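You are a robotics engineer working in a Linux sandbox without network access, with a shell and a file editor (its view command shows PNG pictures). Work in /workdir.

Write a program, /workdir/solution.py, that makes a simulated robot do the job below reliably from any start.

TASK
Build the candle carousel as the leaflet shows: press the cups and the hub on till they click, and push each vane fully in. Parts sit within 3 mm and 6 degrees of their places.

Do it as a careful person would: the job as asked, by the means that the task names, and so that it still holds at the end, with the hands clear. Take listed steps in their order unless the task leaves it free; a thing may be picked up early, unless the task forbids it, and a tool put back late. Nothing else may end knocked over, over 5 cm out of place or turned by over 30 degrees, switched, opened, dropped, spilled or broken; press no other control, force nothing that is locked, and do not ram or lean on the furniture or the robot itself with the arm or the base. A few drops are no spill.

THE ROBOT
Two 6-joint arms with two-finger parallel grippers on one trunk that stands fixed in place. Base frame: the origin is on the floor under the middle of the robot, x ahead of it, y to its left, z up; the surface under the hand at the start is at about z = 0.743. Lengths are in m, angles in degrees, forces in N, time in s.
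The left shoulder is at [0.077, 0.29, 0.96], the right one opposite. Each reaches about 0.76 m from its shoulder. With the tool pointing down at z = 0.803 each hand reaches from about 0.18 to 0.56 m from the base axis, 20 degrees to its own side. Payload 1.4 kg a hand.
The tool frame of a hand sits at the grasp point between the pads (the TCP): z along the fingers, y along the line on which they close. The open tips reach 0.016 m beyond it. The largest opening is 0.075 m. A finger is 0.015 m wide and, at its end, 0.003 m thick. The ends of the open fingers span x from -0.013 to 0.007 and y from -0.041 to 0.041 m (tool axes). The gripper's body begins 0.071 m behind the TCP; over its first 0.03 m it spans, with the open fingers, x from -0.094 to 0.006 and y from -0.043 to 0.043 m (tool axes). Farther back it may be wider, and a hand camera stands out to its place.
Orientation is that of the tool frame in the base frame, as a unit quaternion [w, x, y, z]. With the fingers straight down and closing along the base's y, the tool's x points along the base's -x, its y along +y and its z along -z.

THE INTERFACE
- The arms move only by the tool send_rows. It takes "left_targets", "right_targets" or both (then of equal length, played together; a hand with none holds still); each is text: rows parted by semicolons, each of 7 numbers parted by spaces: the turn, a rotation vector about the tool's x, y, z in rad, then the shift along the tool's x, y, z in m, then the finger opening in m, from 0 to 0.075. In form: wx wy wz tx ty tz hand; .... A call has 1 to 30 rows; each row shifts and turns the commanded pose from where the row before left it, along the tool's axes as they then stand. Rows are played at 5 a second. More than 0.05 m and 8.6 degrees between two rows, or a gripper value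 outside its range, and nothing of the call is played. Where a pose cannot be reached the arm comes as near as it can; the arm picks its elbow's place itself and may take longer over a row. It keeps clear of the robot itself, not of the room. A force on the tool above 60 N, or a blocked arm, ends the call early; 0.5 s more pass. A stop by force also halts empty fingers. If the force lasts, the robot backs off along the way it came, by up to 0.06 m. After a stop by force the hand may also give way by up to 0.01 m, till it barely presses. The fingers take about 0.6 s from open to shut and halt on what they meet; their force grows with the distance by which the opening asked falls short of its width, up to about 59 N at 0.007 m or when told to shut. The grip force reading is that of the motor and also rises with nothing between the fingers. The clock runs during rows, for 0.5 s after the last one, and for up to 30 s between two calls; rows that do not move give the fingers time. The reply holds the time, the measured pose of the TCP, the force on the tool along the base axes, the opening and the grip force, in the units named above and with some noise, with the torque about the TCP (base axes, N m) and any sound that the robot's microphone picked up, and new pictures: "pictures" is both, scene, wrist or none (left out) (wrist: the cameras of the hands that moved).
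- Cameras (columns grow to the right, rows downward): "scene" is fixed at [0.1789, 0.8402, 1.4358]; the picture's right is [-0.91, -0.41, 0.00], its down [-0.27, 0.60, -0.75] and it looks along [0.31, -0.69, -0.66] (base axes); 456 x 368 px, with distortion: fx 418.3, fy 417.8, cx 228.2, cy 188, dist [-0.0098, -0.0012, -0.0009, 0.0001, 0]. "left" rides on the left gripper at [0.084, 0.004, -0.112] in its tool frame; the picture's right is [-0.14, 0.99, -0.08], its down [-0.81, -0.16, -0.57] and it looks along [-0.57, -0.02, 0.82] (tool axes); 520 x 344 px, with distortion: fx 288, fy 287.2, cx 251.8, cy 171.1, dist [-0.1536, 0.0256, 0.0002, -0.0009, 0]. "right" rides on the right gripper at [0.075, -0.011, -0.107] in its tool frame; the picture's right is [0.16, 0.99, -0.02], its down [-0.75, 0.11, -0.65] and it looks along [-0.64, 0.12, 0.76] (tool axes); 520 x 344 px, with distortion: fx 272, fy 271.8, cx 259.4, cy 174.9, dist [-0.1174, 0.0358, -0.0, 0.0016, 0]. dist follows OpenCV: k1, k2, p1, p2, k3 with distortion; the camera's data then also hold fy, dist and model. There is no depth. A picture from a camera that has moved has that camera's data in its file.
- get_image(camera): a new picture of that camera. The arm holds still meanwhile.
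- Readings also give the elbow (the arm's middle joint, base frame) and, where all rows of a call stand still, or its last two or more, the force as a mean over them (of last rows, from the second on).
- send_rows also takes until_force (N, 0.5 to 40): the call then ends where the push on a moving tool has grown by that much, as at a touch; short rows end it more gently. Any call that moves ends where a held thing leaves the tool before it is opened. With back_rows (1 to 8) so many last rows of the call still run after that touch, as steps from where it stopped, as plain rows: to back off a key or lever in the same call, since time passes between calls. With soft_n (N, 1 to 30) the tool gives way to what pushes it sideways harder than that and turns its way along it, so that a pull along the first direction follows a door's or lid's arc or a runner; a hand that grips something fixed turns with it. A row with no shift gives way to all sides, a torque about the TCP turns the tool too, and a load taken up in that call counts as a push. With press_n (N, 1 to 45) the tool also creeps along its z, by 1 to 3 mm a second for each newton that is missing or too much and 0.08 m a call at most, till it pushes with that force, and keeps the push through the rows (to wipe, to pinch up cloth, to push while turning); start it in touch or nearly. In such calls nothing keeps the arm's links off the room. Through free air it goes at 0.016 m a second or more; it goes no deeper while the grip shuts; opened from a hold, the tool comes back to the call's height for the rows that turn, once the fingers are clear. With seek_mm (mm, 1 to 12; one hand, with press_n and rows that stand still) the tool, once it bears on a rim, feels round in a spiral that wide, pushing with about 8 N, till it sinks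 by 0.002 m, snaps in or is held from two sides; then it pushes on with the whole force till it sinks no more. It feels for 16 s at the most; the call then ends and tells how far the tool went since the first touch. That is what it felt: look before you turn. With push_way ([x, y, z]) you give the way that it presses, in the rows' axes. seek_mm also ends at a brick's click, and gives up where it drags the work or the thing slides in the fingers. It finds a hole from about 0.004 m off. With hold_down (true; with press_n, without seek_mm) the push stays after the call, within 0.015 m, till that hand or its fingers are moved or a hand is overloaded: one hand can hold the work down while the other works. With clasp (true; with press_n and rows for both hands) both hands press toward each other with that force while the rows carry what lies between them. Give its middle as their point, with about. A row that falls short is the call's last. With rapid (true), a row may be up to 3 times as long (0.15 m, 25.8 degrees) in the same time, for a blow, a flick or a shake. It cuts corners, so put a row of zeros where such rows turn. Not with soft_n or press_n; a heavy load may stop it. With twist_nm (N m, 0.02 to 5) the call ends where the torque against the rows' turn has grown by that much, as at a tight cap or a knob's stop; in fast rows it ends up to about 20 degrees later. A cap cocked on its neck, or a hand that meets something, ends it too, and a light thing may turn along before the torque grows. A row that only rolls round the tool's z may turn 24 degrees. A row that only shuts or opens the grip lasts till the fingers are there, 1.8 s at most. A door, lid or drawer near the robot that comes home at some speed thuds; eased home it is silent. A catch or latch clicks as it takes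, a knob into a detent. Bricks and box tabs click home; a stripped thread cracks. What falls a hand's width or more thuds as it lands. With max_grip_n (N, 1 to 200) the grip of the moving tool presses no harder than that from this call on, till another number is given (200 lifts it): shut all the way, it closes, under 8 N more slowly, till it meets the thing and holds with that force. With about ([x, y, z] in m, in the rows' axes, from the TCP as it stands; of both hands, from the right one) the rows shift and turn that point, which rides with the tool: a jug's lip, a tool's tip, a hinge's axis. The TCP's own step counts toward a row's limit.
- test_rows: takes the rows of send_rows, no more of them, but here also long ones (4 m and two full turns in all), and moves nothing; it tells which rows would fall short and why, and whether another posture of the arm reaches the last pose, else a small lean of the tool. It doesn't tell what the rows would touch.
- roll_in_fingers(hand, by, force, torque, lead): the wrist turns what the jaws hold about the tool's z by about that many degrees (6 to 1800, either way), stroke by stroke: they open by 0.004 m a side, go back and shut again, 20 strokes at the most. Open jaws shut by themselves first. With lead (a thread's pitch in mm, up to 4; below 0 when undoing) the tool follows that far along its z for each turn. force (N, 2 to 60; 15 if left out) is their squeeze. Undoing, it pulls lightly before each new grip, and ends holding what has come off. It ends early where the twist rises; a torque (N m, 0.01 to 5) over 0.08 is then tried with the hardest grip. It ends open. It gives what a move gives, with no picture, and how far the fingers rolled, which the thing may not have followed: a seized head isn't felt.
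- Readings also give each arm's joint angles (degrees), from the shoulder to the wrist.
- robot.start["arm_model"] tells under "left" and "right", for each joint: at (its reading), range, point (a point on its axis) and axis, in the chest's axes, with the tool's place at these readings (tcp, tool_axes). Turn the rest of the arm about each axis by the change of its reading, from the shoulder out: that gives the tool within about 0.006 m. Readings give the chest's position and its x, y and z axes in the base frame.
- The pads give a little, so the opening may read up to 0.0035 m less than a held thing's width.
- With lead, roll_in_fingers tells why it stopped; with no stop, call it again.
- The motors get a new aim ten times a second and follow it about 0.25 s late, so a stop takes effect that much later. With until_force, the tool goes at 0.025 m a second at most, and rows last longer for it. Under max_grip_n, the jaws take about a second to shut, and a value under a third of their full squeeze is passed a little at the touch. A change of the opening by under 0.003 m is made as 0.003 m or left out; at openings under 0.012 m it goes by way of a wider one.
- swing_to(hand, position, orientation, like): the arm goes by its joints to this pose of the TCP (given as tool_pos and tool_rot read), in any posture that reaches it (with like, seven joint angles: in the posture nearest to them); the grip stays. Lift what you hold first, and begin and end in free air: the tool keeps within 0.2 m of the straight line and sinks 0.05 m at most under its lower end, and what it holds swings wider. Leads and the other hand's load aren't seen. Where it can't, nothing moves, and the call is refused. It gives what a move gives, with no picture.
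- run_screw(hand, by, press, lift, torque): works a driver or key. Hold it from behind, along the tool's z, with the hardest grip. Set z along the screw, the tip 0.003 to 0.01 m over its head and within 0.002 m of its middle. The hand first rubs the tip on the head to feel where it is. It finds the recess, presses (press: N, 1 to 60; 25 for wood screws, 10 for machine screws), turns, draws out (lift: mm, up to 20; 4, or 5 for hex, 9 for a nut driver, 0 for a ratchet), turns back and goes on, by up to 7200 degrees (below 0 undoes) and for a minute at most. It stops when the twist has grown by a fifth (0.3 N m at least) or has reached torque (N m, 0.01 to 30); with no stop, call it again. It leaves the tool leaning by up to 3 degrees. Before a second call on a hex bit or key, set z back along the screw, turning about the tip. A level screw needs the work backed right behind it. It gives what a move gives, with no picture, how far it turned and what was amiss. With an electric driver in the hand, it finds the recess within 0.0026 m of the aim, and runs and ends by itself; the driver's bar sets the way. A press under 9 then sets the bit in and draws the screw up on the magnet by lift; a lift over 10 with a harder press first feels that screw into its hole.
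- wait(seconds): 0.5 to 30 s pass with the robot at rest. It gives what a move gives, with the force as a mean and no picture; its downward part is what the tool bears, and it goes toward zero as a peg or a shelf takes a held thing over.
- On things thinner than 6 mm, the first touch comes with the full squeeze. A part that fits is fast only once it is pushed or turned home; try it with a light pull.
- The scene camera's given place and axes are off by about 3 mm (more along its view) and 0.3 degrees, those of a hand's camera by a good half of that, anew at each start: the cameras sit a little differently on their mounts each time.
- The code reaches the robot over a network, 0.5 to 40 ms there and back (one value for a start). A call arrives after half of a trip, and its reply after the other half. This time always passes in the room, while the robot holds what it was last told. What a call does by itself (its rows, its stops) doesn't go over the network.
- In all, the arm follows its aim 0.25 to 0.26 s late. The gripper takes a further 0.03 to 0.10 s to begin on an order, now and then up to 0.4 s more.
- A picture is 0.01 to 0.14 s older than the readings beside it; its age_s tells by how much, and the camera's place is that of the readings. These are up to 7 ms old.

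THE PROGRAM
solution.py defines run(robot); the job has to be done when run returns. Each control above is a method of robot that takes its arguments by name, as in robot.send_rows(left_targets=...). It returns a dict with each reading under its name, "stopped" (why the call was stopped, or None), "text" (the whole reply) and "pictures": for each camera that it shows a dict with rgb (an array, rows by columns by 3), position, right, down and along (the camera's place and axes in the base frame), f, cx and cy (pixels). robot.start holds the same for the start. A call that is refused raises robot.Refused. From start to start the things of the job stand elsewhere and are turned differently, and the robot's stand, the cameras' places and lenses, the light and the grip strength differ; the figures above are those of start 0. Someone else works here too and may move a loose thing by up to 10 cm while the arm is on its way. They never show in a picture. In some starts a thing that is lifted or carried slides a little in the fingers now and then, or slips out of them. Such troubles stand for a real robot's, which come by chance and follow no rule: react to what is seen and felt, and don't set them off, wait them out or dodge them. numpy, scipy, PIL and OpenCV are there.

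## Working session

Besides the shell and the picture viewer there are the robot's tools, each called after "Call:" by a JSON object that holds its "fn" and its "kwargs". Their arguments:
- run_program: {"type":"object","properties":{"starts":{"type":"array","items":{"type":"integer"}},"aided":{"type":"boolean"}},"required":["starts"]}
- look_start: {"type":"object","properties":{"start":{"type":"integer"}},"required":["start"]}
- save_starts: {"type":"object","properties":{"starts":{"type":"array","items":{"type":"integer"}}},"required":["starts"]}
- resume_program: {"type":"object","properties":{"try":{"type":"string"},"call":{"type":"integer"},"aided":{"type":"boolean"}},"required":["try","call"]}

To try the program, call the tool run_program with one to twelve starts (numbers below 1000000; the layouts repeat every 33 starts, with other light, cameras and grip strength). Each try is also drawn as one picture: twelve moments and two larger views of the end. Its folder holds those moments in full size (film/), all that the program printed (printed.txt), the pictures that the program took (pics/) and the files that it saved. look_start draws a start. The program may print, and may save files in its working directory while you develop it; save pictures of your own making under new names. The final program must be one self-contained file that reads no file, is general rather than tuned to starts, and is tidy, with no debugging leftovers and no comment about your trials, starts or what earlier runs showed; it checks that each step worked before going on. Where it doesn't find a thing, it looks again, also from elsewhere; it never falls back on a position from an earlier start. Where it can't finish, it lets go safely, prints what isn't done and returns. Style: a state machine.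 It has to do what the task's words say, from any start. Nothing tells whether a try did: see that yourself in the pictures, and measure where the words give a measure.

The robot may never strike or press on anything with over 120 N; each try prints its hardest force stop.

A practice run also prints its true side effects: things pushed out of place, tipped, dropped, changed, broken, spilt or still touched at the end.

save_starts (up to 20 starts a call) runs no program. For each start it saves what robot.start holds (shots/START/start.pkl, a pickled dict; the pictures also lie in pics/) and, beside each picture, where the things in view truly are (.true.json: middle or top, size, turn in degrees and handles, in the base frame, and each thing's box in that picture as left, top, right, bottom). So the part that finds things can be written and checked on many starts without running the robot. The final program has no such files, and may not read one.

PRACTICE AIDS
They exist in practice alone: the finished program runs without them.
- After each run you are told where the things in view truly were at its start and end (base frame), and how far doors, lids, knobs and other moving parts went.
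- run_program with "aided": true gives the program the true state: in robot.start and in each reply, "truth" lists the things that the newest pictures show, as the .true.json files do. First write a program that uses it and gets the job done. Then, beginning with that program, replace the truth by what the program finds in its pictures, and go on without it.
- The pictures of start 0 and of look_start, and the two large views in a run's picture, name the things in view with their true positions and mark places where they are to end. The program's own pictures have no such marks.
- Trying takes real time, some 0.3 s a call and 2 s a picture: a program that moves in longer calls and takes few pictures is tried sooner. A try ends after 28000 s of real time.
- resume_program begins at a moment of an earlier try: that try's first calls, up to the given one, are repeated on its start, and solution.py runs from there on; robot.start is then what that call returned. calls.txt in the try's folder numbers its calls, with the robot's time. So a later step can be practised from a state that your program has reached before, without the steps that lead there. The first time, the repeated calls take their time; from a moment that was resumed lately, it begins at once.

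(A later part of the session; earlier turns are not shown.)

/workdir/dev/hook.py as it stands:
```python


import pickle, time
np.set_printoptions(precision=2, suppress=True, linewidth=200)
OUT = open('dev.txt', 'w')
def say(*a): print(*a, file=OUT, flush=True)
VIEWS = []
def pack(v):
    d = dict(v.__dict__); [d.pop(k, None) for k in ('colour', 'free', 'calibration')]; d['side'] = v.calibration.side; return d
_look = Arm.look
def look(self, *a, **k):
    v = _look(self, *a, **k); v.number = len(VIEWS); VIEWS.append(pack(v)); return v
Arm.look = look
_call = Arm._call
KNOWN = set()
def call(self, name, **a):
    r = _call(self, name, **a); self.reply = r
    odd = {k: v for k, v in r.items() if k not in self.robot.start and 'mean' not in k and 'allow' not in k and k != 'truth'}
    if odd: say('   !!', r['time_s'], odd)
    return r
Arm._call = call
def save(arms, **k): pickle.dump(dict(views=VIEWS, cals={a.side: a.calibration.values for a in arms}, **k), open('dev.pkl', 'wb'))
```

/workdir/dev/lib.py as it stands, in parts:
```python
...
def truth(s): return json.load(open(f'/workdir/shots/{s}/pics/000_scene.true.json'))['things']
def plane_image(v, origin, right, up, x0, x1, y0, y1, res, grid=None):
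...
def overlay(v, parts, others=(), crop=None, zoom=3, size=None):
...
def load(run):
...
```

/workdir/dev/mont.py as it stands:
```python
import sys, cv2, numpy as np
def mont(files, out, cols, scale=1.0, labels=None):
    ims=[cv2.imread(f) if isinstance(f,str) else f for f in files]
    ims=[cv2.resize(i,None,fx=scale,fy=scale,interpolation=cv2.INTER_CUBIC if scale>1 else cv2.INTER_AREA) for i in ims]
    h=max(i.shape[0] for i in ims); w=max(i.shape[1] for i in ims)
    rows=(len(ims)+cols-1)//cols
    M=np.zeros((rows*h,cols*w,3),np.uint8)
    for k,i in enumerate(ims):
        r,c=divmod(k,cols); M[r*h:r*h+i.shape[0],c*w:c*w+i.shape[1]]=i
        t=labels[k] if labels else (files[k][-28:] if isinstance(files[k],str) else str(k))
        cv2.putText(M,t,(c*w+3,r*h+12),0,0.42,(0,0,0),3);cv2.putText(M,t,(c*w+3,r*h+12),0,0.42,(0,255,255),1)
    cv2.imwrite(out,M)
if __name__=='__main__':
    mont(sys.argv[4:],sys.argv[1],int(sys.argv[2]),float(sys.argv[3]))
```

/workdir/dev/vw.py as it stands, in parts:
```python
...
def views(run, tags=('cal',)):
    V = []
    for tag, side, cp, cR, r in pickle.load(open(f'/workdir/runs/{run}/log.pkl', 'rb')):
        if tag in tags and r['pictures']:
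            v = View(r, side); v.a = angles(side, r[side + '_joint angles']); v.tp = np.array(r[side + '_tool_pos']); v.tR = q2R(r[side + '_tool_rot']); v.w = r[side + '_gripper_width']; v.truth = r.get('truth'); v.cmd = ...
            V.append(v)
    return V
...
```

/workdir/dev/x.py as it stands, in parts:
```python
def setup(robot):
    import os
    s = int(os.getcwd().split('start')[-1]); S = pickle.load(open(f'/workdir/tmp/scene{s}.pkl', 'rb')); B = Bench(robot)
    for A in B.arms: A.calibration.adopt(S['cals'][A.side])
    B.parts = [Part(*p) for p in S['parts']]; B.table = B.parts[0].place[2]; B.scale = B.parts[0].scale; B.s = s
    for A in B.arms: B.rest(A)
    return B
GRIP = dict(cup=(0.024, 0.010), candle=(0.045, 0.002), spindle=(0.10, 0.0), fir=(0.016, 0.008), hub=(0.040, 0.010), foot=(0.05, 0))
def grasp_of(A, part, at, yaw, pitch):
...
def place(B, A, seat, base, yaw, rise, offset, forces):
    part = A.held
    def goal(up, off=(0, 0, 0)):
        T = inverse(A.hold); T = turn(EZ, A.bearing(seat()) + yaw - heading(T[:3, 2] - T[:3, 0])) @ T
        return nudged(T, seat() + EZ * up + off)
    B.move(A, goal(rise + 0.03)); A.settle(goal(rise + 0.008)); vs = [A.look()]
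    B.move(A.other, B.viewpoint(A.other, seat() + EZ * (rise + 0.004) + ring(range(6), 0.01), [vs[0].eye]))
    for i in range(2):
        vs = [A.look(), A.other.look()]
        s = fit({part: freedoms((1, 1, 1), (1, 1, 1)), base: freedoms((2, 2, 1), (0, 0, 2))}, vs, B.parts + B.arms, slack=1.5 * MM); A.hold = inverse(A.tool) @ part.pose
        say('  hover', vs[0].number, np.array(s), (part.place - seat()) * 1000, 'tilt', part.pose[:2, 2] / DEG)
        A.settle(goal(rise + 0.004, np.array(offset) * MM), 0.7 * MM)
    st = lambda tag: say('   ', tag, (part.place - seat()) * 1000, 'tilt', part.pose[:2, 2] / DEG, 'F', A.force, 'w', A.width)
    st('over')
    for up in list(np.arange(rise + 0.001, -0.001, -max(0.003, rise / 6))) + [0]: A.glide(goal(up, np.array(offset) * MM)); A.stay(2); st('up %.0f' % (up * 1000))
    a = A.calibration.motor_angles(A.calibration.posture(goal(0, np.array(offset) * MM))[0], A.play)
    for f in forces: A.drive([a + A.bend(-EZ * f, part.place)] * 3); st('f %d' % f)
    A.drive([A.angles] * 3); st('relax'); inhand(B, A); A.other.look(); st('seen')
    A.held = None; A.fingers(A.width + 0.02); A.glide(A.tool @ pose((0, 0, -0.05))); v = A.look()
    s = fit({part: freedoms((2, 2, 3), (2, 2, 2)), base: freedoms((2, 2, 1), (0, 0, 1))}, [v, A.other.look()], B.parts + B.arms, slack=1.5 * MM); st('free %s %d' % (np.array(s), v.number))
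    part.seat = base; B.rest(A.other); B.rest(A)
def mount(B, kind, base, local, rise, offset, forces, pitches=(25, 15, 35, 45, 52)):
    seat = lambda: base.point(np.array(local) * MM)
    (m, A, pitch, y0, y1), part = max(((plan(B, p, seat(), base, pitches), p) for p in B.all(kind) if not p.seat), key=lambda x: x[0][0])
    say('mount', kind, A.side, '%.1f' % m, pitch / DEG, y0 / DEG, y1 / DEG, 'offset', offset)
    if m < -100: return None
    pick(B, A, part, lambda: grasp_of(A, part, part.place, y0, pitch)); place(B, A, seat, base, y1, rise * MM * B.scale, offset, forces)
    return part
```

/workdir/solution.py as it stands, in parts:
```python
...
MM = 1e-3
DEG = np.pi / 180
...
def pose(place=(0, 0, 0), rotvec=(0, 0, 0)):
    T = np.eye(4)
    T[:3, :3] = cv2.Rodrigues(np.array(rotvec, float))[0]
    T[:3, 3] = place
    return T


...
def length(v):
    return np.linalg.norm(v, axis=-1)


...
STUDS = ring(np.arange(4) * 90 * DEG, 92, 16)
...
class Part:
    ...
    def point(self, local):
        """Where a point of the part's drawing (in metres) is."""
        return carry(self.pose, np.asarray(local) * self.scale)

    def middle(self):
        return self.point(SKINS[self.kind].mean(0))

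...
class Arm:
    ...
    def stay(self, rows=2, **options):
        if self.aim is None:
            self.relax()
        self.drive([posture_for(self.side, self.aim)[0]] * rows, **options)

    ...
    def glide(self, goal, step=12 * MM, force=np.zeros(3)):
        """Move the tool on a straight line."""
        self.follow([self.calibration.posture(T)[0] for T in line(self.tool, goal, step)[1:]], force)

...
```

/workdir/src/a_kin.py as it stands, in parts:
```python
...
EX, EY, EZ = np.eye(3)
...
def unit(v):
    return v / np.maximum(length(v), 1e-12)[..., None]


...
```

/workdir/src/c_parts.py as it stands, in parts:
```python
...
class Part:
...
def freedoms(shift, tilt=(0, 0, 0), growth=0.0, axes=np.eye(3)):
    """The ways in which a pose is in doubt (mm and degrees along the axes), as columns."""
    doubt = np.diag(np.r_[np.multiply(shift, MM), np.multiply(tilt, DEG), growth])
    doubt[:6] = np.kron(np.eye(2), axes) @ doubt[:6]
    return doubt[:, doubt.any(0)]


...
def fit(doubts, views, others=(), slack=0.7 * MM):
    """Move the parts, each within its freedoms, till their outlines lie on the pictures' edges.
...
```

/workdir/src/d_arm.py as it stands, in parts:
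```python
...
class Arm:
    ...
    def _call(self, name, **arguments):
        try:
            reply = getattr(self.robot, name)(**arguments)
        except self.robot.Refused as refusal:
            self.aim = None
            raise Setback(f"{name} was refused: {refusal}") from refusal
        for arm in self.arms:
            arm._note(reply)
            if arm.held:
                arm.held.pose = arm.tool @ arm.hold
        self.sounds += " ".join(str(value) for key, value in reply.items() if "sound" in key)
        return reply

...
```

```bash
cd /workdir && cut -c1-150 runs/014_start8/dev.txt | sed 's/  */ /g'
```

```text
mount cup right 12.0 25.0 0.0 0.0 offset (0, 0, 0)
pick cup 0 [0.65] [ 385.15 -136.33 728.39]
 at [0.64] [ 384.8 -137. 729.83] err [ 0.64 1.01 -0.8 ]
 width 0.0327 [12.4 -0.9 30.43]
 inhand 3 [0.59] [12.62 -0.71 27.42] [-1.94 1.43 0.78]
 hover 5 [0.64 0.62] [ 2.88 -1.03 10.34] tilt [-1.99 -0.01]
 hover 7 [0.65 0.61] [-0.1 1.58 9.56] tilt [-1.05 -1.12]
 over [-0.03 -1.12 9.67] tilt [0.13 0.01] F [ 0.4 0.6 -1.4] w 0.0324
 up 7 [1.83 1.8 8.45] tilt [-0.34 -0.46] F [0.61 0.78 1.13] w 0.0324
 up 4 [1.59 2.15 7.48] tilt [-0.31 -0.4 ] F [-1.22 -1.03 3.35] w 0.0324
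 up 1 [1.87 1.88 7.11] tilt [-0.3 -0.38] F [-1.33 -1.22 4.38] w 0.0324
 up 0 [1.55 2.22 7. ] tilt [-0.37 -0.46] F [-1.87 -1.5 4.84] w 0.0324
 f 3 [1.85 1.55 6.68] tilt [-0.2 -0.52] F [-1.51 -1.61 5.99] w 0.0324
 f 6 [0.97 1.84 5.72] tilt [-0.24 -0.5 ] F [-0.82 -0.89 8.4 ] w 0.0324
 f 9 [0.59 1.53 5.04] tilt [-0.16 -0.43] F [-0.06 0.37 10.46] w 0.0324
 f 12 [-0.08 1.34 4.39] tilt [-0.15 -0.48] F [-0.48 -0.23 14. ] w 0.0324
 f 15 [-0.4 1.19 4.09] tilt [-0.12 -0.39] F [-0.07 -0.15 15.29] w 0.0324
 f 20 [-1.32 -0.16 2.87] tilt [ 0.25 -0.11] F [-0.64 -0.21 20.06] w 0.0324
 f 25 [-4.03 -2.5 -0.87] tilt [0.82 0.47] F [-0.38 0.12 23.66] w 0.0324
 f 30 [-6.34 -4.26 -5.27] tilt [1.26 0.83] F [ 1.25 1.84 26.66] w 0.0324
 f 35 [-6.58 -4.93 -6.74] tilt [1.36 0.87] F [-0.04 0.54 31.48] w 0.0324
 relax [0.95 2.18 2.74] tilt [-0.02 -0.46] F [-0.86 -1.53 3.14] w 0.0324
 inhand 9 [0.63] [12.56 -0.7 28.93] [ 0.45 2.07 -0.27]
 seen [0.79 2.02 2.23] tilt [1.09 1.36] F [-0.96 -1.07 3.18] w 0.0324
 free [0.7 0.49] 11 [3.22 3.1 2.86] tilt [-2.45 -4.03] F [ 1.08 1.08 -0.43] w 0.0524
mount cup right 12.0 25.0 0.0 0.0 offset (0, 3, 0)
pick cup 13 [0.73] [ 398.27 -323.63 729.97]
 at [0.7] [ 397.8 -324.09 730.96] err [-0.05 0.9 -1.58]
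 width 0.0335 [12.13 -0.86 29.79]
 inhand 16 [0.68] [11.2 -1. 28.24] [-0. -1.96 -0.21]
 hover 18 [0.58 0.6 ] [-1.77 -1.22 13.53] tilt [1.3 0.93]
 hover 20 [0.59 0.58] [0.23 1.54 9.34] tilt [ 0.71 -0.59]
 over [ 0.16 3.72 10.79] tilt [-0.08 -0.02] F [2. 2.7 0.3] w 0.0332
 up 7 [0.27 1.49 8.63] tilt [0.05 0.23] F [-0.19 -0.36 1.4 ] w 0.0332
 up 4 [0.26 2.13 8.04] tilt [0.1 0.35] F [-2.4 -3.51 2.43] w 0.0332
 up 1 [0.28 2.13 7.61] tilt [0.14 0.34] F [-1.91 -3.39 3.32] w 0.0332
 up 0 [0.27 2.12 7.53] tilt [0.14 0.34] F [-1.76 -2.84 3.69] w 0.0332
 f 3 [0.08 1.12 6.46] tilt [0.12 0.35] F [1.87 2.2 5.84] w 0.0332
 f 6 [-0.8 1. 5.18] tilt [0.14 0.35] F [-0.03 0.05 8.73] w 0.0329
 f 9 [-1.26 1.09 4.63] tilt [0.21 0.48] F [-1.85 -3.26 10.04] w 0.0329
 f 12 [-1.31 0.41 3.79] tilt [0.35 0.62] F [ 0.19 -0.17 13.21] w 0.0329
 f 15 [-1.82 0.35 3.08] tilt [0.49 0.84] F [-2.08 -3.03 15.7 ] w 0.0329
 f 20 [-3.2 -0.6 0.42] tilt [0.73 1.1 ] F [-0.77 -1.17 19.58] w 0.0329
 f 25 [-5.29 -3.29 -2.51] tilt [1.1 1.46] F [-0.09 -0.23 23.99] w 0.0329
 relax [-0.22 2.47 5.49] tilt [0.28 0.69] F [-2.97 -5.4 0.87] w 0.0329
 inhand 22 [0.6] [10.73 -0.91 29.84] [ 1.57 -0.45 -0.92]
 seen [-0.17 1.87 5. ] tilt [-1.42 1.44] F [-2.4 -4.28 1.93] w 0.0329
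 free [0.62 0.56] 24 [ 1.01 -0.78 5.76] tilt [-0.14 0.14] F [ 2.14 2.42 -0.11] w 0.0529
mount candle right 11.7 14.999999999999998 0.0 0.0 offset (0, 0, 0)
pick candle 26 [0.9] [ 380.22 -419.45 729.57]
 at [0.88] [ 379.39 -419.22 731.08] err [ 1.08 0.32 -1.29]
 width 0.0165 [14.61 -0.75 43.52]
 inhand 29 [0.88] [14.33 -1.12 43.08] [ 0.48 1.08 -0.05]
 hover 31 [0.8 0.67] [ 1.33 -0.95 22.22] tilt [-0.39 -1.04]
 hover 33 [0.78 0.68] [-0.3 0.02 20.82] tilt [ 0.06 -0.16]
 over [ 0.48 -0.15 19.54] tilt [ 0.08 -0.15] F [ 0.4 0.9 -0.7] w 0.0165
 up 17 [-0.29 -0.03 16.65] tilt [0.15 0.2 ] F [-0.16 -0.41 0.66] w 0.0165
 up 14 [-0.41 -1.2 11.78] tilt [0.31 0.11] F [-2.22 -2.32 -0.01] w 0.0165
 up 11 [-0.69 -0.34 11.62] tilt [0.1 0.19] F [-0.84 -1.54 0.26] w 0.0165
 up 8 [-0.44 -1.52 5.24] tilt [0.3 0.18] F [ 0.23 0.61 -0.1 ] w 0.0165
 up 5 [-0.53 -0.45 5.05] tilt [0.12 0.12] F [1.15 0.99 0.25] w 0.0165
 up 2 [-0.48 -0.78 3.18] tilt [0.14 0.08] F [-1.57 -1.65 1.58] w 0.0165
 up 0 [-0.55 -0.21 3.15] tilt [0.16 0.14] F [-2.53 -2.02 2.34] w 0.0165
 f 3 [-0.55 -0.69 2.97] tilt [0.18 0.14] F [-1.89 -1.32 3.79] w 0.0165
 f 6 [-0.83 -1.14 2.49] tilt [0.34 0.26] F [-0.57 -0.59 6.92] w 0.0165
 f 9 [-1.04 -1.45 2.11] tilt [0.42 0.33] F [ 0.73 0.48 10.11] w 0.0165
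 f 12 [-1.5 -1.56 1.69] tilt [0.44 0.34] F [ 0.56 0.83 13.41] w 0.0165
 f 15 [-2. -1.43 1.35] tilt [0.5 0.45] F [ 0.46 0.23 16.16] w 0.0165
 relax [-0.36 -0.23 3.35] tilt [0.35 0.31] F [-1.31 -0.98 -0.09] w 0.0165
 inhand 35 [0.69] [ 8.51 -1.08 41.86] [-0.31 -7.86 -0.07]
 seen [2.87 3.48 5.95] tilt [-5. -5.29] F [-0.09 0.18 0.73] w 0.0165
 free [0.88 0.68] 37 [0.71 0.46 3.55] tilt [-0.17 -0.92] F [ 0.26 0.52 -0.61] w 0.0367
mount spindle right 12.0 40.0 0.0 0.0 offset (0, 0, 0)
pick spindle 39 [0.85] [ 506.75 -205.9 729.5 ]
 at [0.71] [ 506.98 -205.5 730.11] err [12.52 2.97 14.22]
 width 0.017 [85.93 -0.52 74.86]
 inhand 42 [0.46] [75.54 -1.22 80.85] [-0.81 -6.67 -1.39]
 hover 44 [0.37 0.49] [-10.09 -12.77 49.84] tilt [4.06 2.81]
 hover 46 [0.36 0.5 ] [ -9.8 -12.1 43.68] tilt [1.89 2.18]
 over [ -9.42 -10.67 47.88] tilt [2. 2.12] F [ 3.2 3. -1.7] w 0.0165
 up 53 [-10. -12.08 44.5 ] tilt [2.11 2.16] F [1.46 0.6 0.48] w 0.0165
 up 44 [-10.06 -11.73 43.45] tilt [1.93 2.05] F [2.42 2.24 4.24] w 0.0165
 up 35 [ -9.09 -12.12 42.47] tilt [1.47 1.86] F [-0.26 -0.25 6.47] w 0.0165
 up 27 [ -8.69 -11.3 41.61] tilt [1.26 1.66] F [-1.13 -1.29 10.69] w 0.0165
 up 18 [ -8.22 -10.64 41.02] tilt [1. 1.44] F [-3.06 -3.15 13.33] w 0.0165
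 up 10 [ -6.93 -10.7 40.41] tilt [0.55 1.15] F [-4.8 -4.65 15.7 ] w 0.0167
 up 1 [-7. -9.45 39.74] tilt [0.29 1.02] F [-6.36 -6.48 18.47] w 0.0167
 up 0 [-6.01 -9.14 39.57] tilt [-0. 0.78] F [-7.11 -7.31 18.03] w 0.0167
 f 3 [-6.36 -9.23 39.29] tilt [0.09 0.78] F [-6.77 -6.69 19.95] w 0.0167
 f 6 [-6.88 -9.25 38.35] tilt [0.11 0.79] F [-6.81 -6.45 22.85] w 0.0167
 f 9 [-7.51 -9.19 37.61] tilt [0.13 0.78] F [-7.43 -7.77 24.6 ] w 0.0167
 f 12 [ -8.85 -10.21 32.84] tilt [0.51 1.27] F [-8.22 -7.95 25.32] w 0.0167
 relax [-5.93 -8.05 41.35] tilt [-0.33 0.65] F [-1.72 -2.47 2.59] w 0.0167
 inhand 48 [0.62] [74.59 -0.8 84.73] [0.37 6.08 0.64]
 seen [-5.37 -6.68 41.21] tilt [4.15 4.75] F [-2.08 -2.48 4.29] w 0.0167
 free [0.85 0.65] 50 [-0.7 -0.9 39.93] tilt [3.61 4.31] F [1.49 1.59 0.17] w 0.0367
mount hub right -13.2 45.0 45.0 14.999999999999998 offset (0, 0, 0)
pick hub 52 [0.89] [249.52 159.88 730.68]
 at [0.88] [248.91 158.83 731.72] err [ 2.31 0.84 -0.45]
 width 0.0205 [29.58 2.53 37.93]
 inhand 55 [0.84] [29.11 -1.33 35.93] [0.69 0.19 0.16]
```

View /workdir/runs/014_start8/film.png

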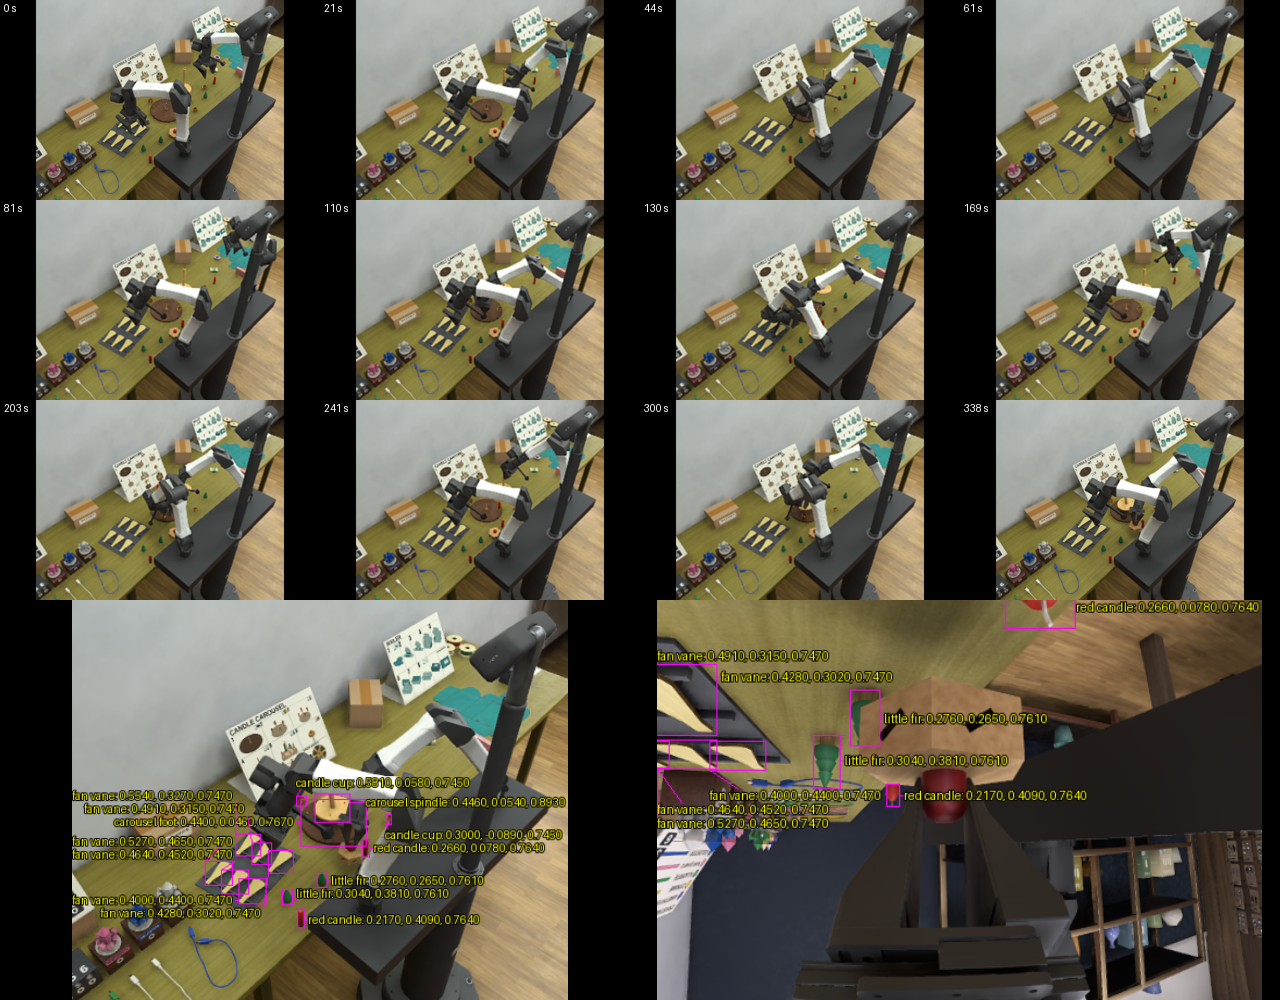

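```bash
cd /workdir && cat > dev/sv.py <<'E'
import sys,pickle,cv2,numpy as np
from mont import mont
# sv.py run cols zoom crop(w,h or 0) views...
D=pickle.load(open(f'/workdir/runs/{sys.argv[1]}/dev.pkl','rb')); ims=[]
for i in sys.argv[5:]:
    im=D['views'][int(i)]['rgb'][::-1,::-1,::-1]
    if sys.argv[4]!='0':
        w,h=map(int,sys.argv[4].split(',')); im=im[max(0,min(344-h,235-h//2)):235+h//2,260-w//2:260+w//2]
    ims.append(im.copy())
mont(ims,'/workdir/tmp/a.png',int(sys.argv[2]),float(sys.argv[3]),sys.argv[5:])
E
cd dev; python3 sv.py 014_start8 4 2 200,170 2 3 7 8 9 10 11 12 20 21 22 23; grep -il "click" ../runs/014_start8/*.txt; sed -n 20,30p ../runs/014_start8/calls.txt | cut -c1-200; python3 -c "
import pickle; print(list(pickle.load(open('../shots/8/start.pkl','rb'))))"
```

```text
20 31.8 s send_rows
21 32.7 s send_rows
22 33.5 s send_rows
23 33.5 s get_image
24 38.5 s send_rows
25 39.2 s send_rows
26 39.2 s get_image
27 39.9 s send_rows
28 39.9 s get_image
29 40.8 s send_rows
30 41.5 s send_rows
['stopped', 'text', 'time_s', 'left_tool_pos', 'left_tool_rot', 'left_contact_force', 'left_torque', 'left_gripper_width', 'left_grasp_force', 'left_joint angles', 'left_elbow', 'right_tool_pos', 'right_tool_rot', 'right_contact_force', 'right_torque', 'right_gripper_width', 'right_grasp_force', 'right_joint angles', 'right_elbow', 'chest position', 'chest axes', 'pictures', 'arm_model']
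```

View /workdir/tmp/a.png

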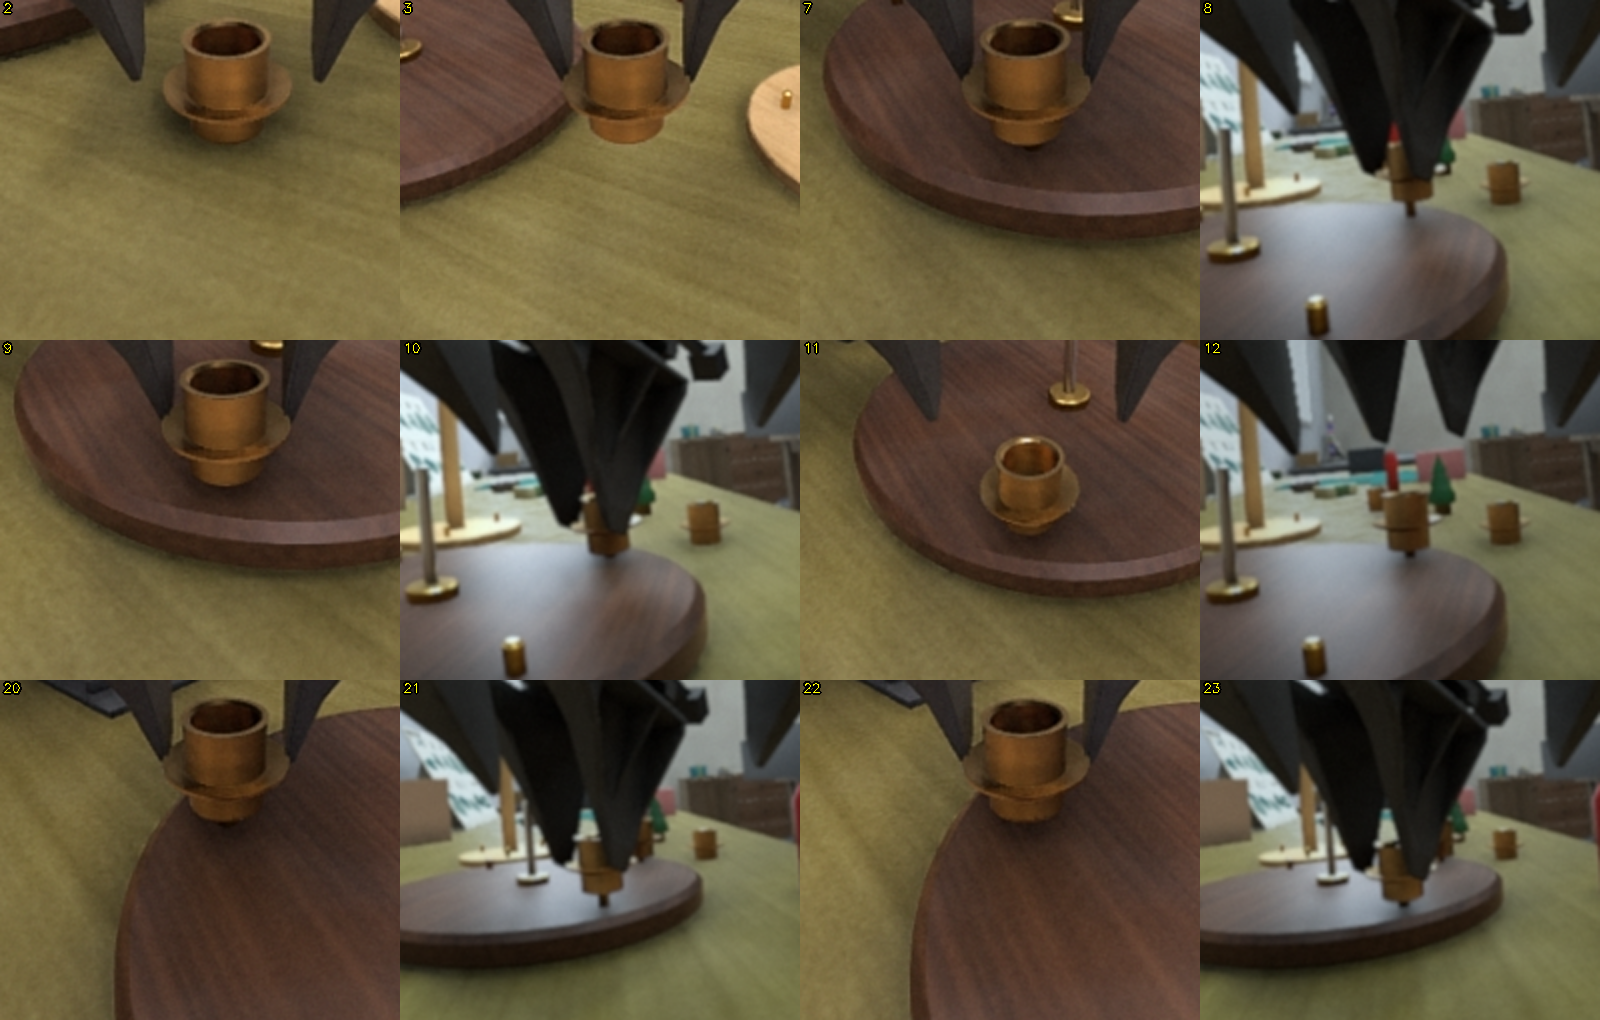

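```bash
cd /workdir && python3 - <<'E'
p='dev/x.py'; s=open(p).read()
s=s.replace("cup=(0.024, 0.010)","cup=(0.025, 0.008)").replace("spindle=(0.10, 0.0)","spindle=(0.172, 0.002)")
s=s.replace("""    st = lambda tag: say('   ', tag, (part.place - seat()) * 1000, 'tilt', part.pose[:2, 2] / DEG, 'F', A.force, 'w', A.width)
    st('over')
    for up in list(np.arange(rise + 0.001, -0.001, -max(0.003, rise / 6))) + [0]: A.glide(goal(up, np.array(offset) * MM)); A.stay(2); st('up %.0f' % (up * 1000))
""","""    st = lambda tag: say('   ', tag, ((part.place - seat()) * 1000).round(1), 'F', A.force.round(1), true(A, part, base))
    st('over')
    A.glide(goal(0, np.array(offset) * MM), 2 * MM); A.stay(2); st('down')
""")
s+='''
def true(A, *parts):
    T = A.robot.get_image(camera=A.side).get('truth', []); out = ''
    for part in parts:
        c = [t for t in T if t['name'].endswith(part.kind)]
        if c: t = min(c, key=lambda t: length(part.middle() - t['centre'])); out += ' | %s %s t%s y%s' % (part.kind, (np.array(t['centre'][:2] + t['foot_top_z']) * 1000).astype(int), t['tilt'], t['yaw'])
    return out
'''
open(p,'w').write(s)
p='dev/hook.py'; s=open(p).read()
s=s.replace("    return r\n","    for l in r['text'].split('\\n'):\n        if any(w in l for w in ('sound', 'click', 'heard', 'thud')): say('   ##', l)\n    return r\n")
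open(p,'w').write(s)
E
cat > dev/e10.py <<'E'
def run(robot):
    B = setup(robot); foot = B.parts[0]
    try:
        studs = sorted(STUDS, key=lambda s: foot.point(s * MM)[0])
        GRIP['cup'] = (0.027, 0.010)
        cup = mount(B, 'cup', foot, studs[0], 8, (0, 0, 0), (5, 10, 15, 20, 25, 30, 35, 40, 45, 50))
        mount(B, 'candle', cup, (0, 0, 12), 16, (0, 0, 0), (3, 6, 10, 15, 20))
        sp = mount(B, 'spindle', foot, (0, 0, 22), 52, (0, 0, 0), (3, 6, 10, 15, 20), (40, 30, 50))
        mount(B, 'hub', sp, (0, 0, 190), 15, (0, 0, 0), (5, 10, 15, 20, 25, 30, 35, 40), (45, 35, 55))
    finally: save(B.arms, parts=[(p.kind, p.pose, p.scale) for p in B.parts])
E
cat src/*.py dev/hook.py dev/x.py dev/e10.py > solution.py
```

```text
(no output)
```

Call:
{"fn": "run_program", "kwargs": {"starts": [9], "aided": true}}

```text
start 9: the program crashed; ended at 223 s after 217 calls; force stops 0; side effects: none; picture: runs/015_start9/film.png
truly, at the start (base frame, m): carousel foot middle [0.432, -0.005, 0.779], turned -84.0 degrees; carousel spindle middle [0.53, -0.249, 0.842], turned 175.0 degrees; little fir middle [0.287, -0.253, 0.774], turned 8.0 degrees; little fir middle [0.362, 0.246, 0.774], turned 151.0 degrees; little fir middle [0.218, -0.363, 0.774], turned -58.0 degrees; red candle middle [0.257, 0.315, 0.777], turned 89.0 degrees; red candle middle [0.246, -0.06, 0.777], turned 171.0 degrees; red candle middle [0.49, -0.365, 0.777], turned 16.0 degrees; red candle middle [0.41, -0.45, 0.777], turned -53.0 degrees; fan vane middle [0.446, 0.296, 0.761], turned -90.0 degrees; fan vane middle [0.509, 0.295, 0.761], turned -90.0 degrees; fan vane middle [0.572, 0.295, 0.761], turned -90.0 degrees; fan vane middle [0.445, 0.174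, 0.761], turned -90.0 degrees; fan vane middle [0.508, 0.174, 0.761], turned -90.0 degrees; fan vane middle [0.571, 0.173, 0.761], turned -90.0 degrees; candle cup middle [0.408, -0.261, 0.758], turned -119.0 degrees
truly, at the end (base frame, m): carousel foot middle [0.432, -0.005, 0.779], turned -84.0 degrees; carousel spindle middle [0.309, -0.135, 0.783], turned 45.0 degrees; little fir middle [0.287, -0.253, 0.774], turned 8.0 degrees; little fir middle [0.362, 0.246, 0.774], turned 151.0 degrees; little fir middle [0.218, -0.363, 0.774], turned -58.0 degrees; red candle middle [0.257, 0.315, 0.777], turned 89.0 degrees; red candle middle [0.246, -0.06, 0.777], turned 171.0 degrees; red candle middle [0.378, 0.143, 0.753], turned 152.0 degrees; red candle middle [0.41, -0.45, 0.777], turned -53.0 degrees; fan vane middle [0.446, 0.296, 0.761], turned -90.0 degrees; fan vane middle [0.509, 0.295, 0.761], turned -90.0 degrees; fan vane middle [0.572, 0.295, 0.761], turned -90.0 degrees; fan vane middle [0.445, 0.174, 0.761], turned -90.0 degrees; fan vane middle [0.508, 0.174, 0.761], turned -90.0 degrees; fan vane middle [0.571, 0.173, 0.761], turned -90.0 degrees; candle cup middle [0.365, 0.048, 0.775], turned -76.0 degrees
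Traceback (most recent call last):
  File "solution.py", line 1136, in run
    mount(B, 'hub', sp, (0, 0, 190), 15, (0, 0, 0), (5, 10, 15, 20, 25, 30, 35, 40), (45, 35, 55))
    ~~~~~^^^^^^^^^^^^^^^^^^^^^^^^^^^^^^^^^^^^^^^^^^^^^^^^^^^^^^^^^^^^^^^^^^^^^^^^^^^^^^^^^^^^^^^^^
  File "solution.py", line 1119, in mount
    pick(B, A, part, lambda: grasp_of(A, part, part.place, y0, pitch)); place(B, A, seat, base, y1, rise * MM * B.scale, offset, forces)
    ~~~~^^^^^^^^^^^^^^^^^^^^^^^^^^^^^^^^^^^^^^^^^^^^^^^^^^^^^^^^^^^^^^
  File "solution.py", line 1087, in pick
    B.move(A, B.viewpoint(A, part.middle()[None] + EZ * .04, (), 0.25, 50 * DEG)); v0 = A.look(); B.move(A, G() @ pose((0, 0, -0.05))); v1 = A.look()
                                                                                                  ~~~~~~^^^^^^^^^^^^^^^^^^^^^^^^^^^^^^
  File "solution.py", line 1012, in move
    arm.follow(self.space(arm).route(arm.posture, arm.calibration.posture(goal)[0]))
               ~~~~~~~~~~~~~~~~~~~~~^^^^^^^^^^^^^^^^^^^^^^^^^^^^^^^^^^^^^^^^^^^^^^^
  File "solution.py", line 857, in route
    raise Setback(f"no free way for the {self.arm.side} arm")
<run_path>.Setback: no free way for the right arm
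```

```bash
cd /workdir && cat runs/015_start9/dev.txt | sed 's/  */ /g' | cut -c1-170
```

```text
mount cup right 11.7 14.999999999999998 0.0 0.0 offset (0, 0, 0)
pick cup 0 [0.75] [ 406.12 -262.6 741.7 ]
 at [0.69] [ 406.56 -262.38 741.82] err [-0.75 -0.53 -0.44]
 width 0.021 [ 7.5 0.48 35.4 ]
 inhand 3 [0.61] [ 6.49 0.25 35.21] [-0.77 -1.67 0.15]
 hover 5 [0.57 0.58] [ 0.48 1.77 14.98] tilt [-0.34 -0.87]
 hover 7 [0.54 0.61] [-0.42 -0.6 12.17] tilt [-0.08 -0.15]
 over [ 0.3 0.5 11.7] F [ 2.9 3.2 -0.3] | cup [363 49 772 802] t3 y-75.0 | foot [432 -5 744 815] t0 y-84.0
 down [2.4 0.5 6.2] F [-0.8 -0.8 3.4] | cup [365 49 767 797] t3 y-75.0 | foot [432 -5 744 815] t0 y-84.0
 f 5 [1.7 0.6 5.1] F [1.2 1.5 6.7] | cup [365 49 767 796] t3 y-75.0 | foot [432 -5 744 815] t0 y-84.0
 f 10 [1.2 0.4 3.3] F [-0.8 -0.6 11. ] | cup [365 49 766 795] t3 y-75.0 | foot [432 -5 744 815] t0 y-84.0
 f 15 [ 0.9 -0.2 2.3] F [ 0. 0.3 15. ] | cup [365 49 766 795] t3 y-75.0 | foot [432 -5 744 815] t0 y-84.0
 f 20 [ 0.8 -0.3 0.5] F [-1.4 -1.3 19.1] | cup [365 49 766 795] t3 y-76.0 | foot [432 -5 744 815] t0 y-84.0
 f 25 [ 0.2 -0.8 -2.1] F [-1. -1.4 23.4] | cup [365 49 764 794] t4 y-76.0 | foot [432 -5 744 815] t0 y-84.0
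 f 30 [-1.6 -2.2 -4.4] F [ 1.2 0.9 27.4] | cup [365 49 764 793] t4 y-76.0 | foot [432 -5 744 815] t0 y-84.0
 !! 59.8 {'heard': 'snap'}
 ## heard: snap
 f 35 [ -4.3 -4.2 -12.9] F [ 1.8 1.3 28.9] | cup [365 49 761 789] t2 y-76.0 | foot [432 -5 744 815] t0 y-84.0
 f 40 [ -4.2 -4.7 -14. ] F [ 0.9 0.9 33.9] | cup [365 49 761 789] t1 y-76.0 | foot [432 -5 744 815] t0 y-84.0
 f 45 [ -4.7 -4.7 -15.1] F [-0.4 -1.4 38.1] | cup [365 49 761 789] t1 y-76.0 | foot [432 -5 744 815] t0 y-84.0
 f 50 [ -5.5 -4.5 -16. ] F [ 0.6 0.6 42.8] | cup [365 49 761 789] t1 y-76.0 | foot [432 -5 744 815] t0 y-84.0
 relax [ 0.1 0.2 -3.2] F [-3.8 -5.7 3. ] | cup [365 49 761 789] t1 y-76.0 | foot [432 -5 744 815] t0 y-84.0
 inhand 9 [0.54] [ 1.57 1.23 32.68] [ -0.05 -12.06 -0.2 ]
 seen [ 2.2 5. -1. ] F [-4.4 -6.2 2.9] | cup [365 49 761 789] t1 y-76.0 | foot [432 -5 744 815] t0 y-84.0
 free [0.65 0.65] 11 [ 4.1 4.1 -0.6] F [ 0.3 -0.2 -1. ] | cup [365 49 761 789] t1 y-76.0 | foot [432 -5 744 815] t0 y-84.0
mount candle right 12.0 25.0 0.0 0.0 offset (0, 0, 0)
pick candle 13 [0.92] [ 488.28 -366.96 743.54]
 at [0.87] [ 487.65 -366.67 744.07] err [ 1.15 -0.43 -0.3 ]
 width 0.0157 [21.52 0.45 40.03]
 inhand 16 [0.89] [21.16 0.09 39.93] [-0.16 0.89 0.09]
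 hover 18 [0.71 0.59] [-0.16 -0.18 23.41] tilt [0.56 0.91]
 hover 20 [0.69 0.54] [-0.72 -0.16 20.1 ] tilt [0.08 0.35]
 over [-0.2 -0.1 18.9] F [-0.3 0.7 -0.2] | candle [365 52 790 855] t2 y74.0 | cup [365 49 761 789] t1 y-76.0
 down [ 6.2 7.5 16.5] F [-1. -1.1 6.1] | candle [371 58 788 853] t3 y74.0 | cup [365 49 761 789] t2 y-76.0
 f 3 [ 5.9 7.9 15.9] F [-0.6 -0.6 9. ] | candle [371 59 788 853] t2 y74.0 | cup [365 49 761 789] t2 y-76.0
 f 6 [ 6.4 8.6 14.6] F [-1.4 -1.1 11.8] | candle [372 59 788 853] t1 y75.0 | cup [365 49 761 789] t2 y-76.0
 f 10 [ 6.2 8.1 14.2] F [ 0.4 1.3 13.8] | candle [372 59 788 853] t1 y75.0 | cup [365 49 761 789] t2 y-76.0
 f 15 [ 5.1 6.7 12.5] F [-0.7 -0.4 17.8] | candle [372 60 788 853] t1 y75.0 | cup [365 49 761 789] t2 y-76.0
 f 20 [3.2 5.1 9.6] F [-0.6 -0.6 21.8] | candle [372 60 788 853] t1 y75.0 | cup [365 49 760 789] t2 y-76.0
 relax [ 8.3 9.2 15.8] F [-0.9 -0.5 1.9] | candle [372 60 788 853] t1 y75.0 | cup [365 49 761 789] t2 y-76.0
 inhand 22 [0.84] [24.51 0.28 37.3 ] [-0.4 3.92 0.39]
 seen [ 5.6 7. 16.3] F [-0.7 -0.6 2.2] | candle [372 60 788 853] t1 y75.0 | cup [365 49 761 789] t2 y-76.0
 free [0.08 0.59] 24 [ 6. 6.6 21.3] F [ 0.9 2.1 -0.4] | candle [378 143 744 761] t90 y152.0 | cup [365 49 761 789] t1 y-76.0
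mount spindle right 11.2 29.999999999999996 0.0 29.999999999999996 offset (0, 0, 0)
pick spindle 26 [0.82] [ 529.15 -251.08 742.35]
 at [0.83] [ 528.87 -251.38 742.69] err [ 0.95 0.5 -1.15]
 width 0.016 [ 82.63 0.06 143.73]
 inhand 29 [0.83] [ 82.63 -0.43 142.71] [ 0.39 -0.22 0.56]
 hover 31 [0.83 0.79] [-6.29 -6.42 50.87] tilt [1.27 1.29]
 hover 33 [0.82 0.78] [-6.05 -5.12 48.85] tilt [1.05 0.81]
 over [-4.4 -4. 50. ] F [-1. 0.3 -2.1] | spindle [ 430 -7 814 1012] t1 y-124.0 | foot [432 -5 744 815] t0 y-84.0
 down [19.5 50.7 43.6] F [ 0.3 3. 10. ] | spindle [ 435 14 799 1022] t14 y-125.0 | foot [432 -5 744 815] t0 y-84.0
 f 3 [19. 50.6 42.6] F [-1.8 1.6 10.4] | spindle [ 435 14 799 1022] t14 y-125.0 | foot [432 -5 744 815] t0 y-84.0
 f 6 [17.4 50.4 40.9] F [ 0.4 3.8 14.8] | spindle [ 435 14 799 1022] t14 y-125.0 | foot [432 -5 744 815] t0 y-84.0
 f 10 [16.8 49.7 39.5] F [-1.9 3.2 17.2] | spindle [ 435 14 799 1022] t14 y-125.0 | foot [432 -5 744 815] t0 y-84.0
 f 15 [14.7 49.6 36. ] F [-1.8 3. 21.2] | spindle [ 435 16 798 1022] t15 y-125.0 | foot [432 -5 744 815] t0 y-84.0
 f 20 [-5.4 4.2 -3.2] F [ 1.1 3.5 19.3] | spindle [ 431 2 807 1018] t7 y-126.0 | foot [432 -5 744 815] t0 y-84.0
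 relax [ 0.5 11.6 3.5] F [0.7 0.6 2.7] | spindle [ 430 2 807 1018] t6 y-125.0 | foot [432 -5 744 815] t0 y-84.0
 inhand 35 [0.31] [ 85.21 1.02 138.75] [-0.61 -1.4 0.23]
 seen [-1.4 7.9 5. ] F [0.1 0.7 2.3] | spindle [ 430 2 807 1018] t6 y-125.0 | foot [432 -5 744 815] t0 y-84.0
 free [0.16 0.59] 37 [-1.6 11.2 2.5] F [-0.3 0.5 -1.1] | spindle [ 309 -135 694 872] t111 y45.0 | foot [432 -5 744 815] t0 y-84.0
mount hub right 10.7 35.0 14.999999999999998 45.0 offset (0, 0, 0)
```

```bash
cd /workdir && sed -i 's/if "sound" in key/if key == "heard"/' src/d_arm.py && cat > dev/m8.py <<'E'
from lib import *
def side(v, p, k, w, z0, z1, res):
    p = np.array(p); d = unit((p - v.eye) * (1,1,0)); r = np.cross(d, EZ)
    return plane_image(v, p, r*k, EZ*k, -w, w, z0, z1, res, 0.005)
V,D=load('014_start8'); P=[Part(*p) for p in D['parts']]; k=P[0].scale; print(k,truth(8)[0]['size'])
ims=[]
cup=Part('cup',pose((.3848,-.137,.7298)),k); print(fit({cup:freedoms((1,1,1))},[V[0],V[1],V[2]]),cup.place)
ims+=[overlay(V[2],[cup],crop=8,zoom=8,size=(500,500))]
cup=Part('cup',pose((.366,0,.749)),k); print(fit({cup:freedoms((2,2,2))},[V[11],V[12]]),cup.place)
ims+=[overlay(V[i],[cup],crop=8,zoom=10,size=(500,500)) for i in (11,12)]+[side(V[12],cup.place,k,.025,-.01,.04,.0001)]
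V,D=load('015_start9'); k=D['parts'][0][2]
cup=Part('cup',pose((.365,0.049,.760)),k); print(fit({cup:freedoms((2,2,2))},[V[11],V[12]]),cup.place)
ims+=[overlay(V[i],[cup],crop=8,zoom=10,size=(500,500)) for i in (11,12)]
mont(ims,'../tmp/a.png',3,1)
E
cd dev; python3 m8.py
```

```text
0.9917152143978193 [0.22, 0.22, 0.073]
[np.float64(0.645142248698822)] [ 0.38 -0.14  0.73]
[np.float64(0.6544251768268184)] [ 0.37 -0.    0.75]
[np.float64(0.6514946420157158)] [0.36 0.05 0.76]
```

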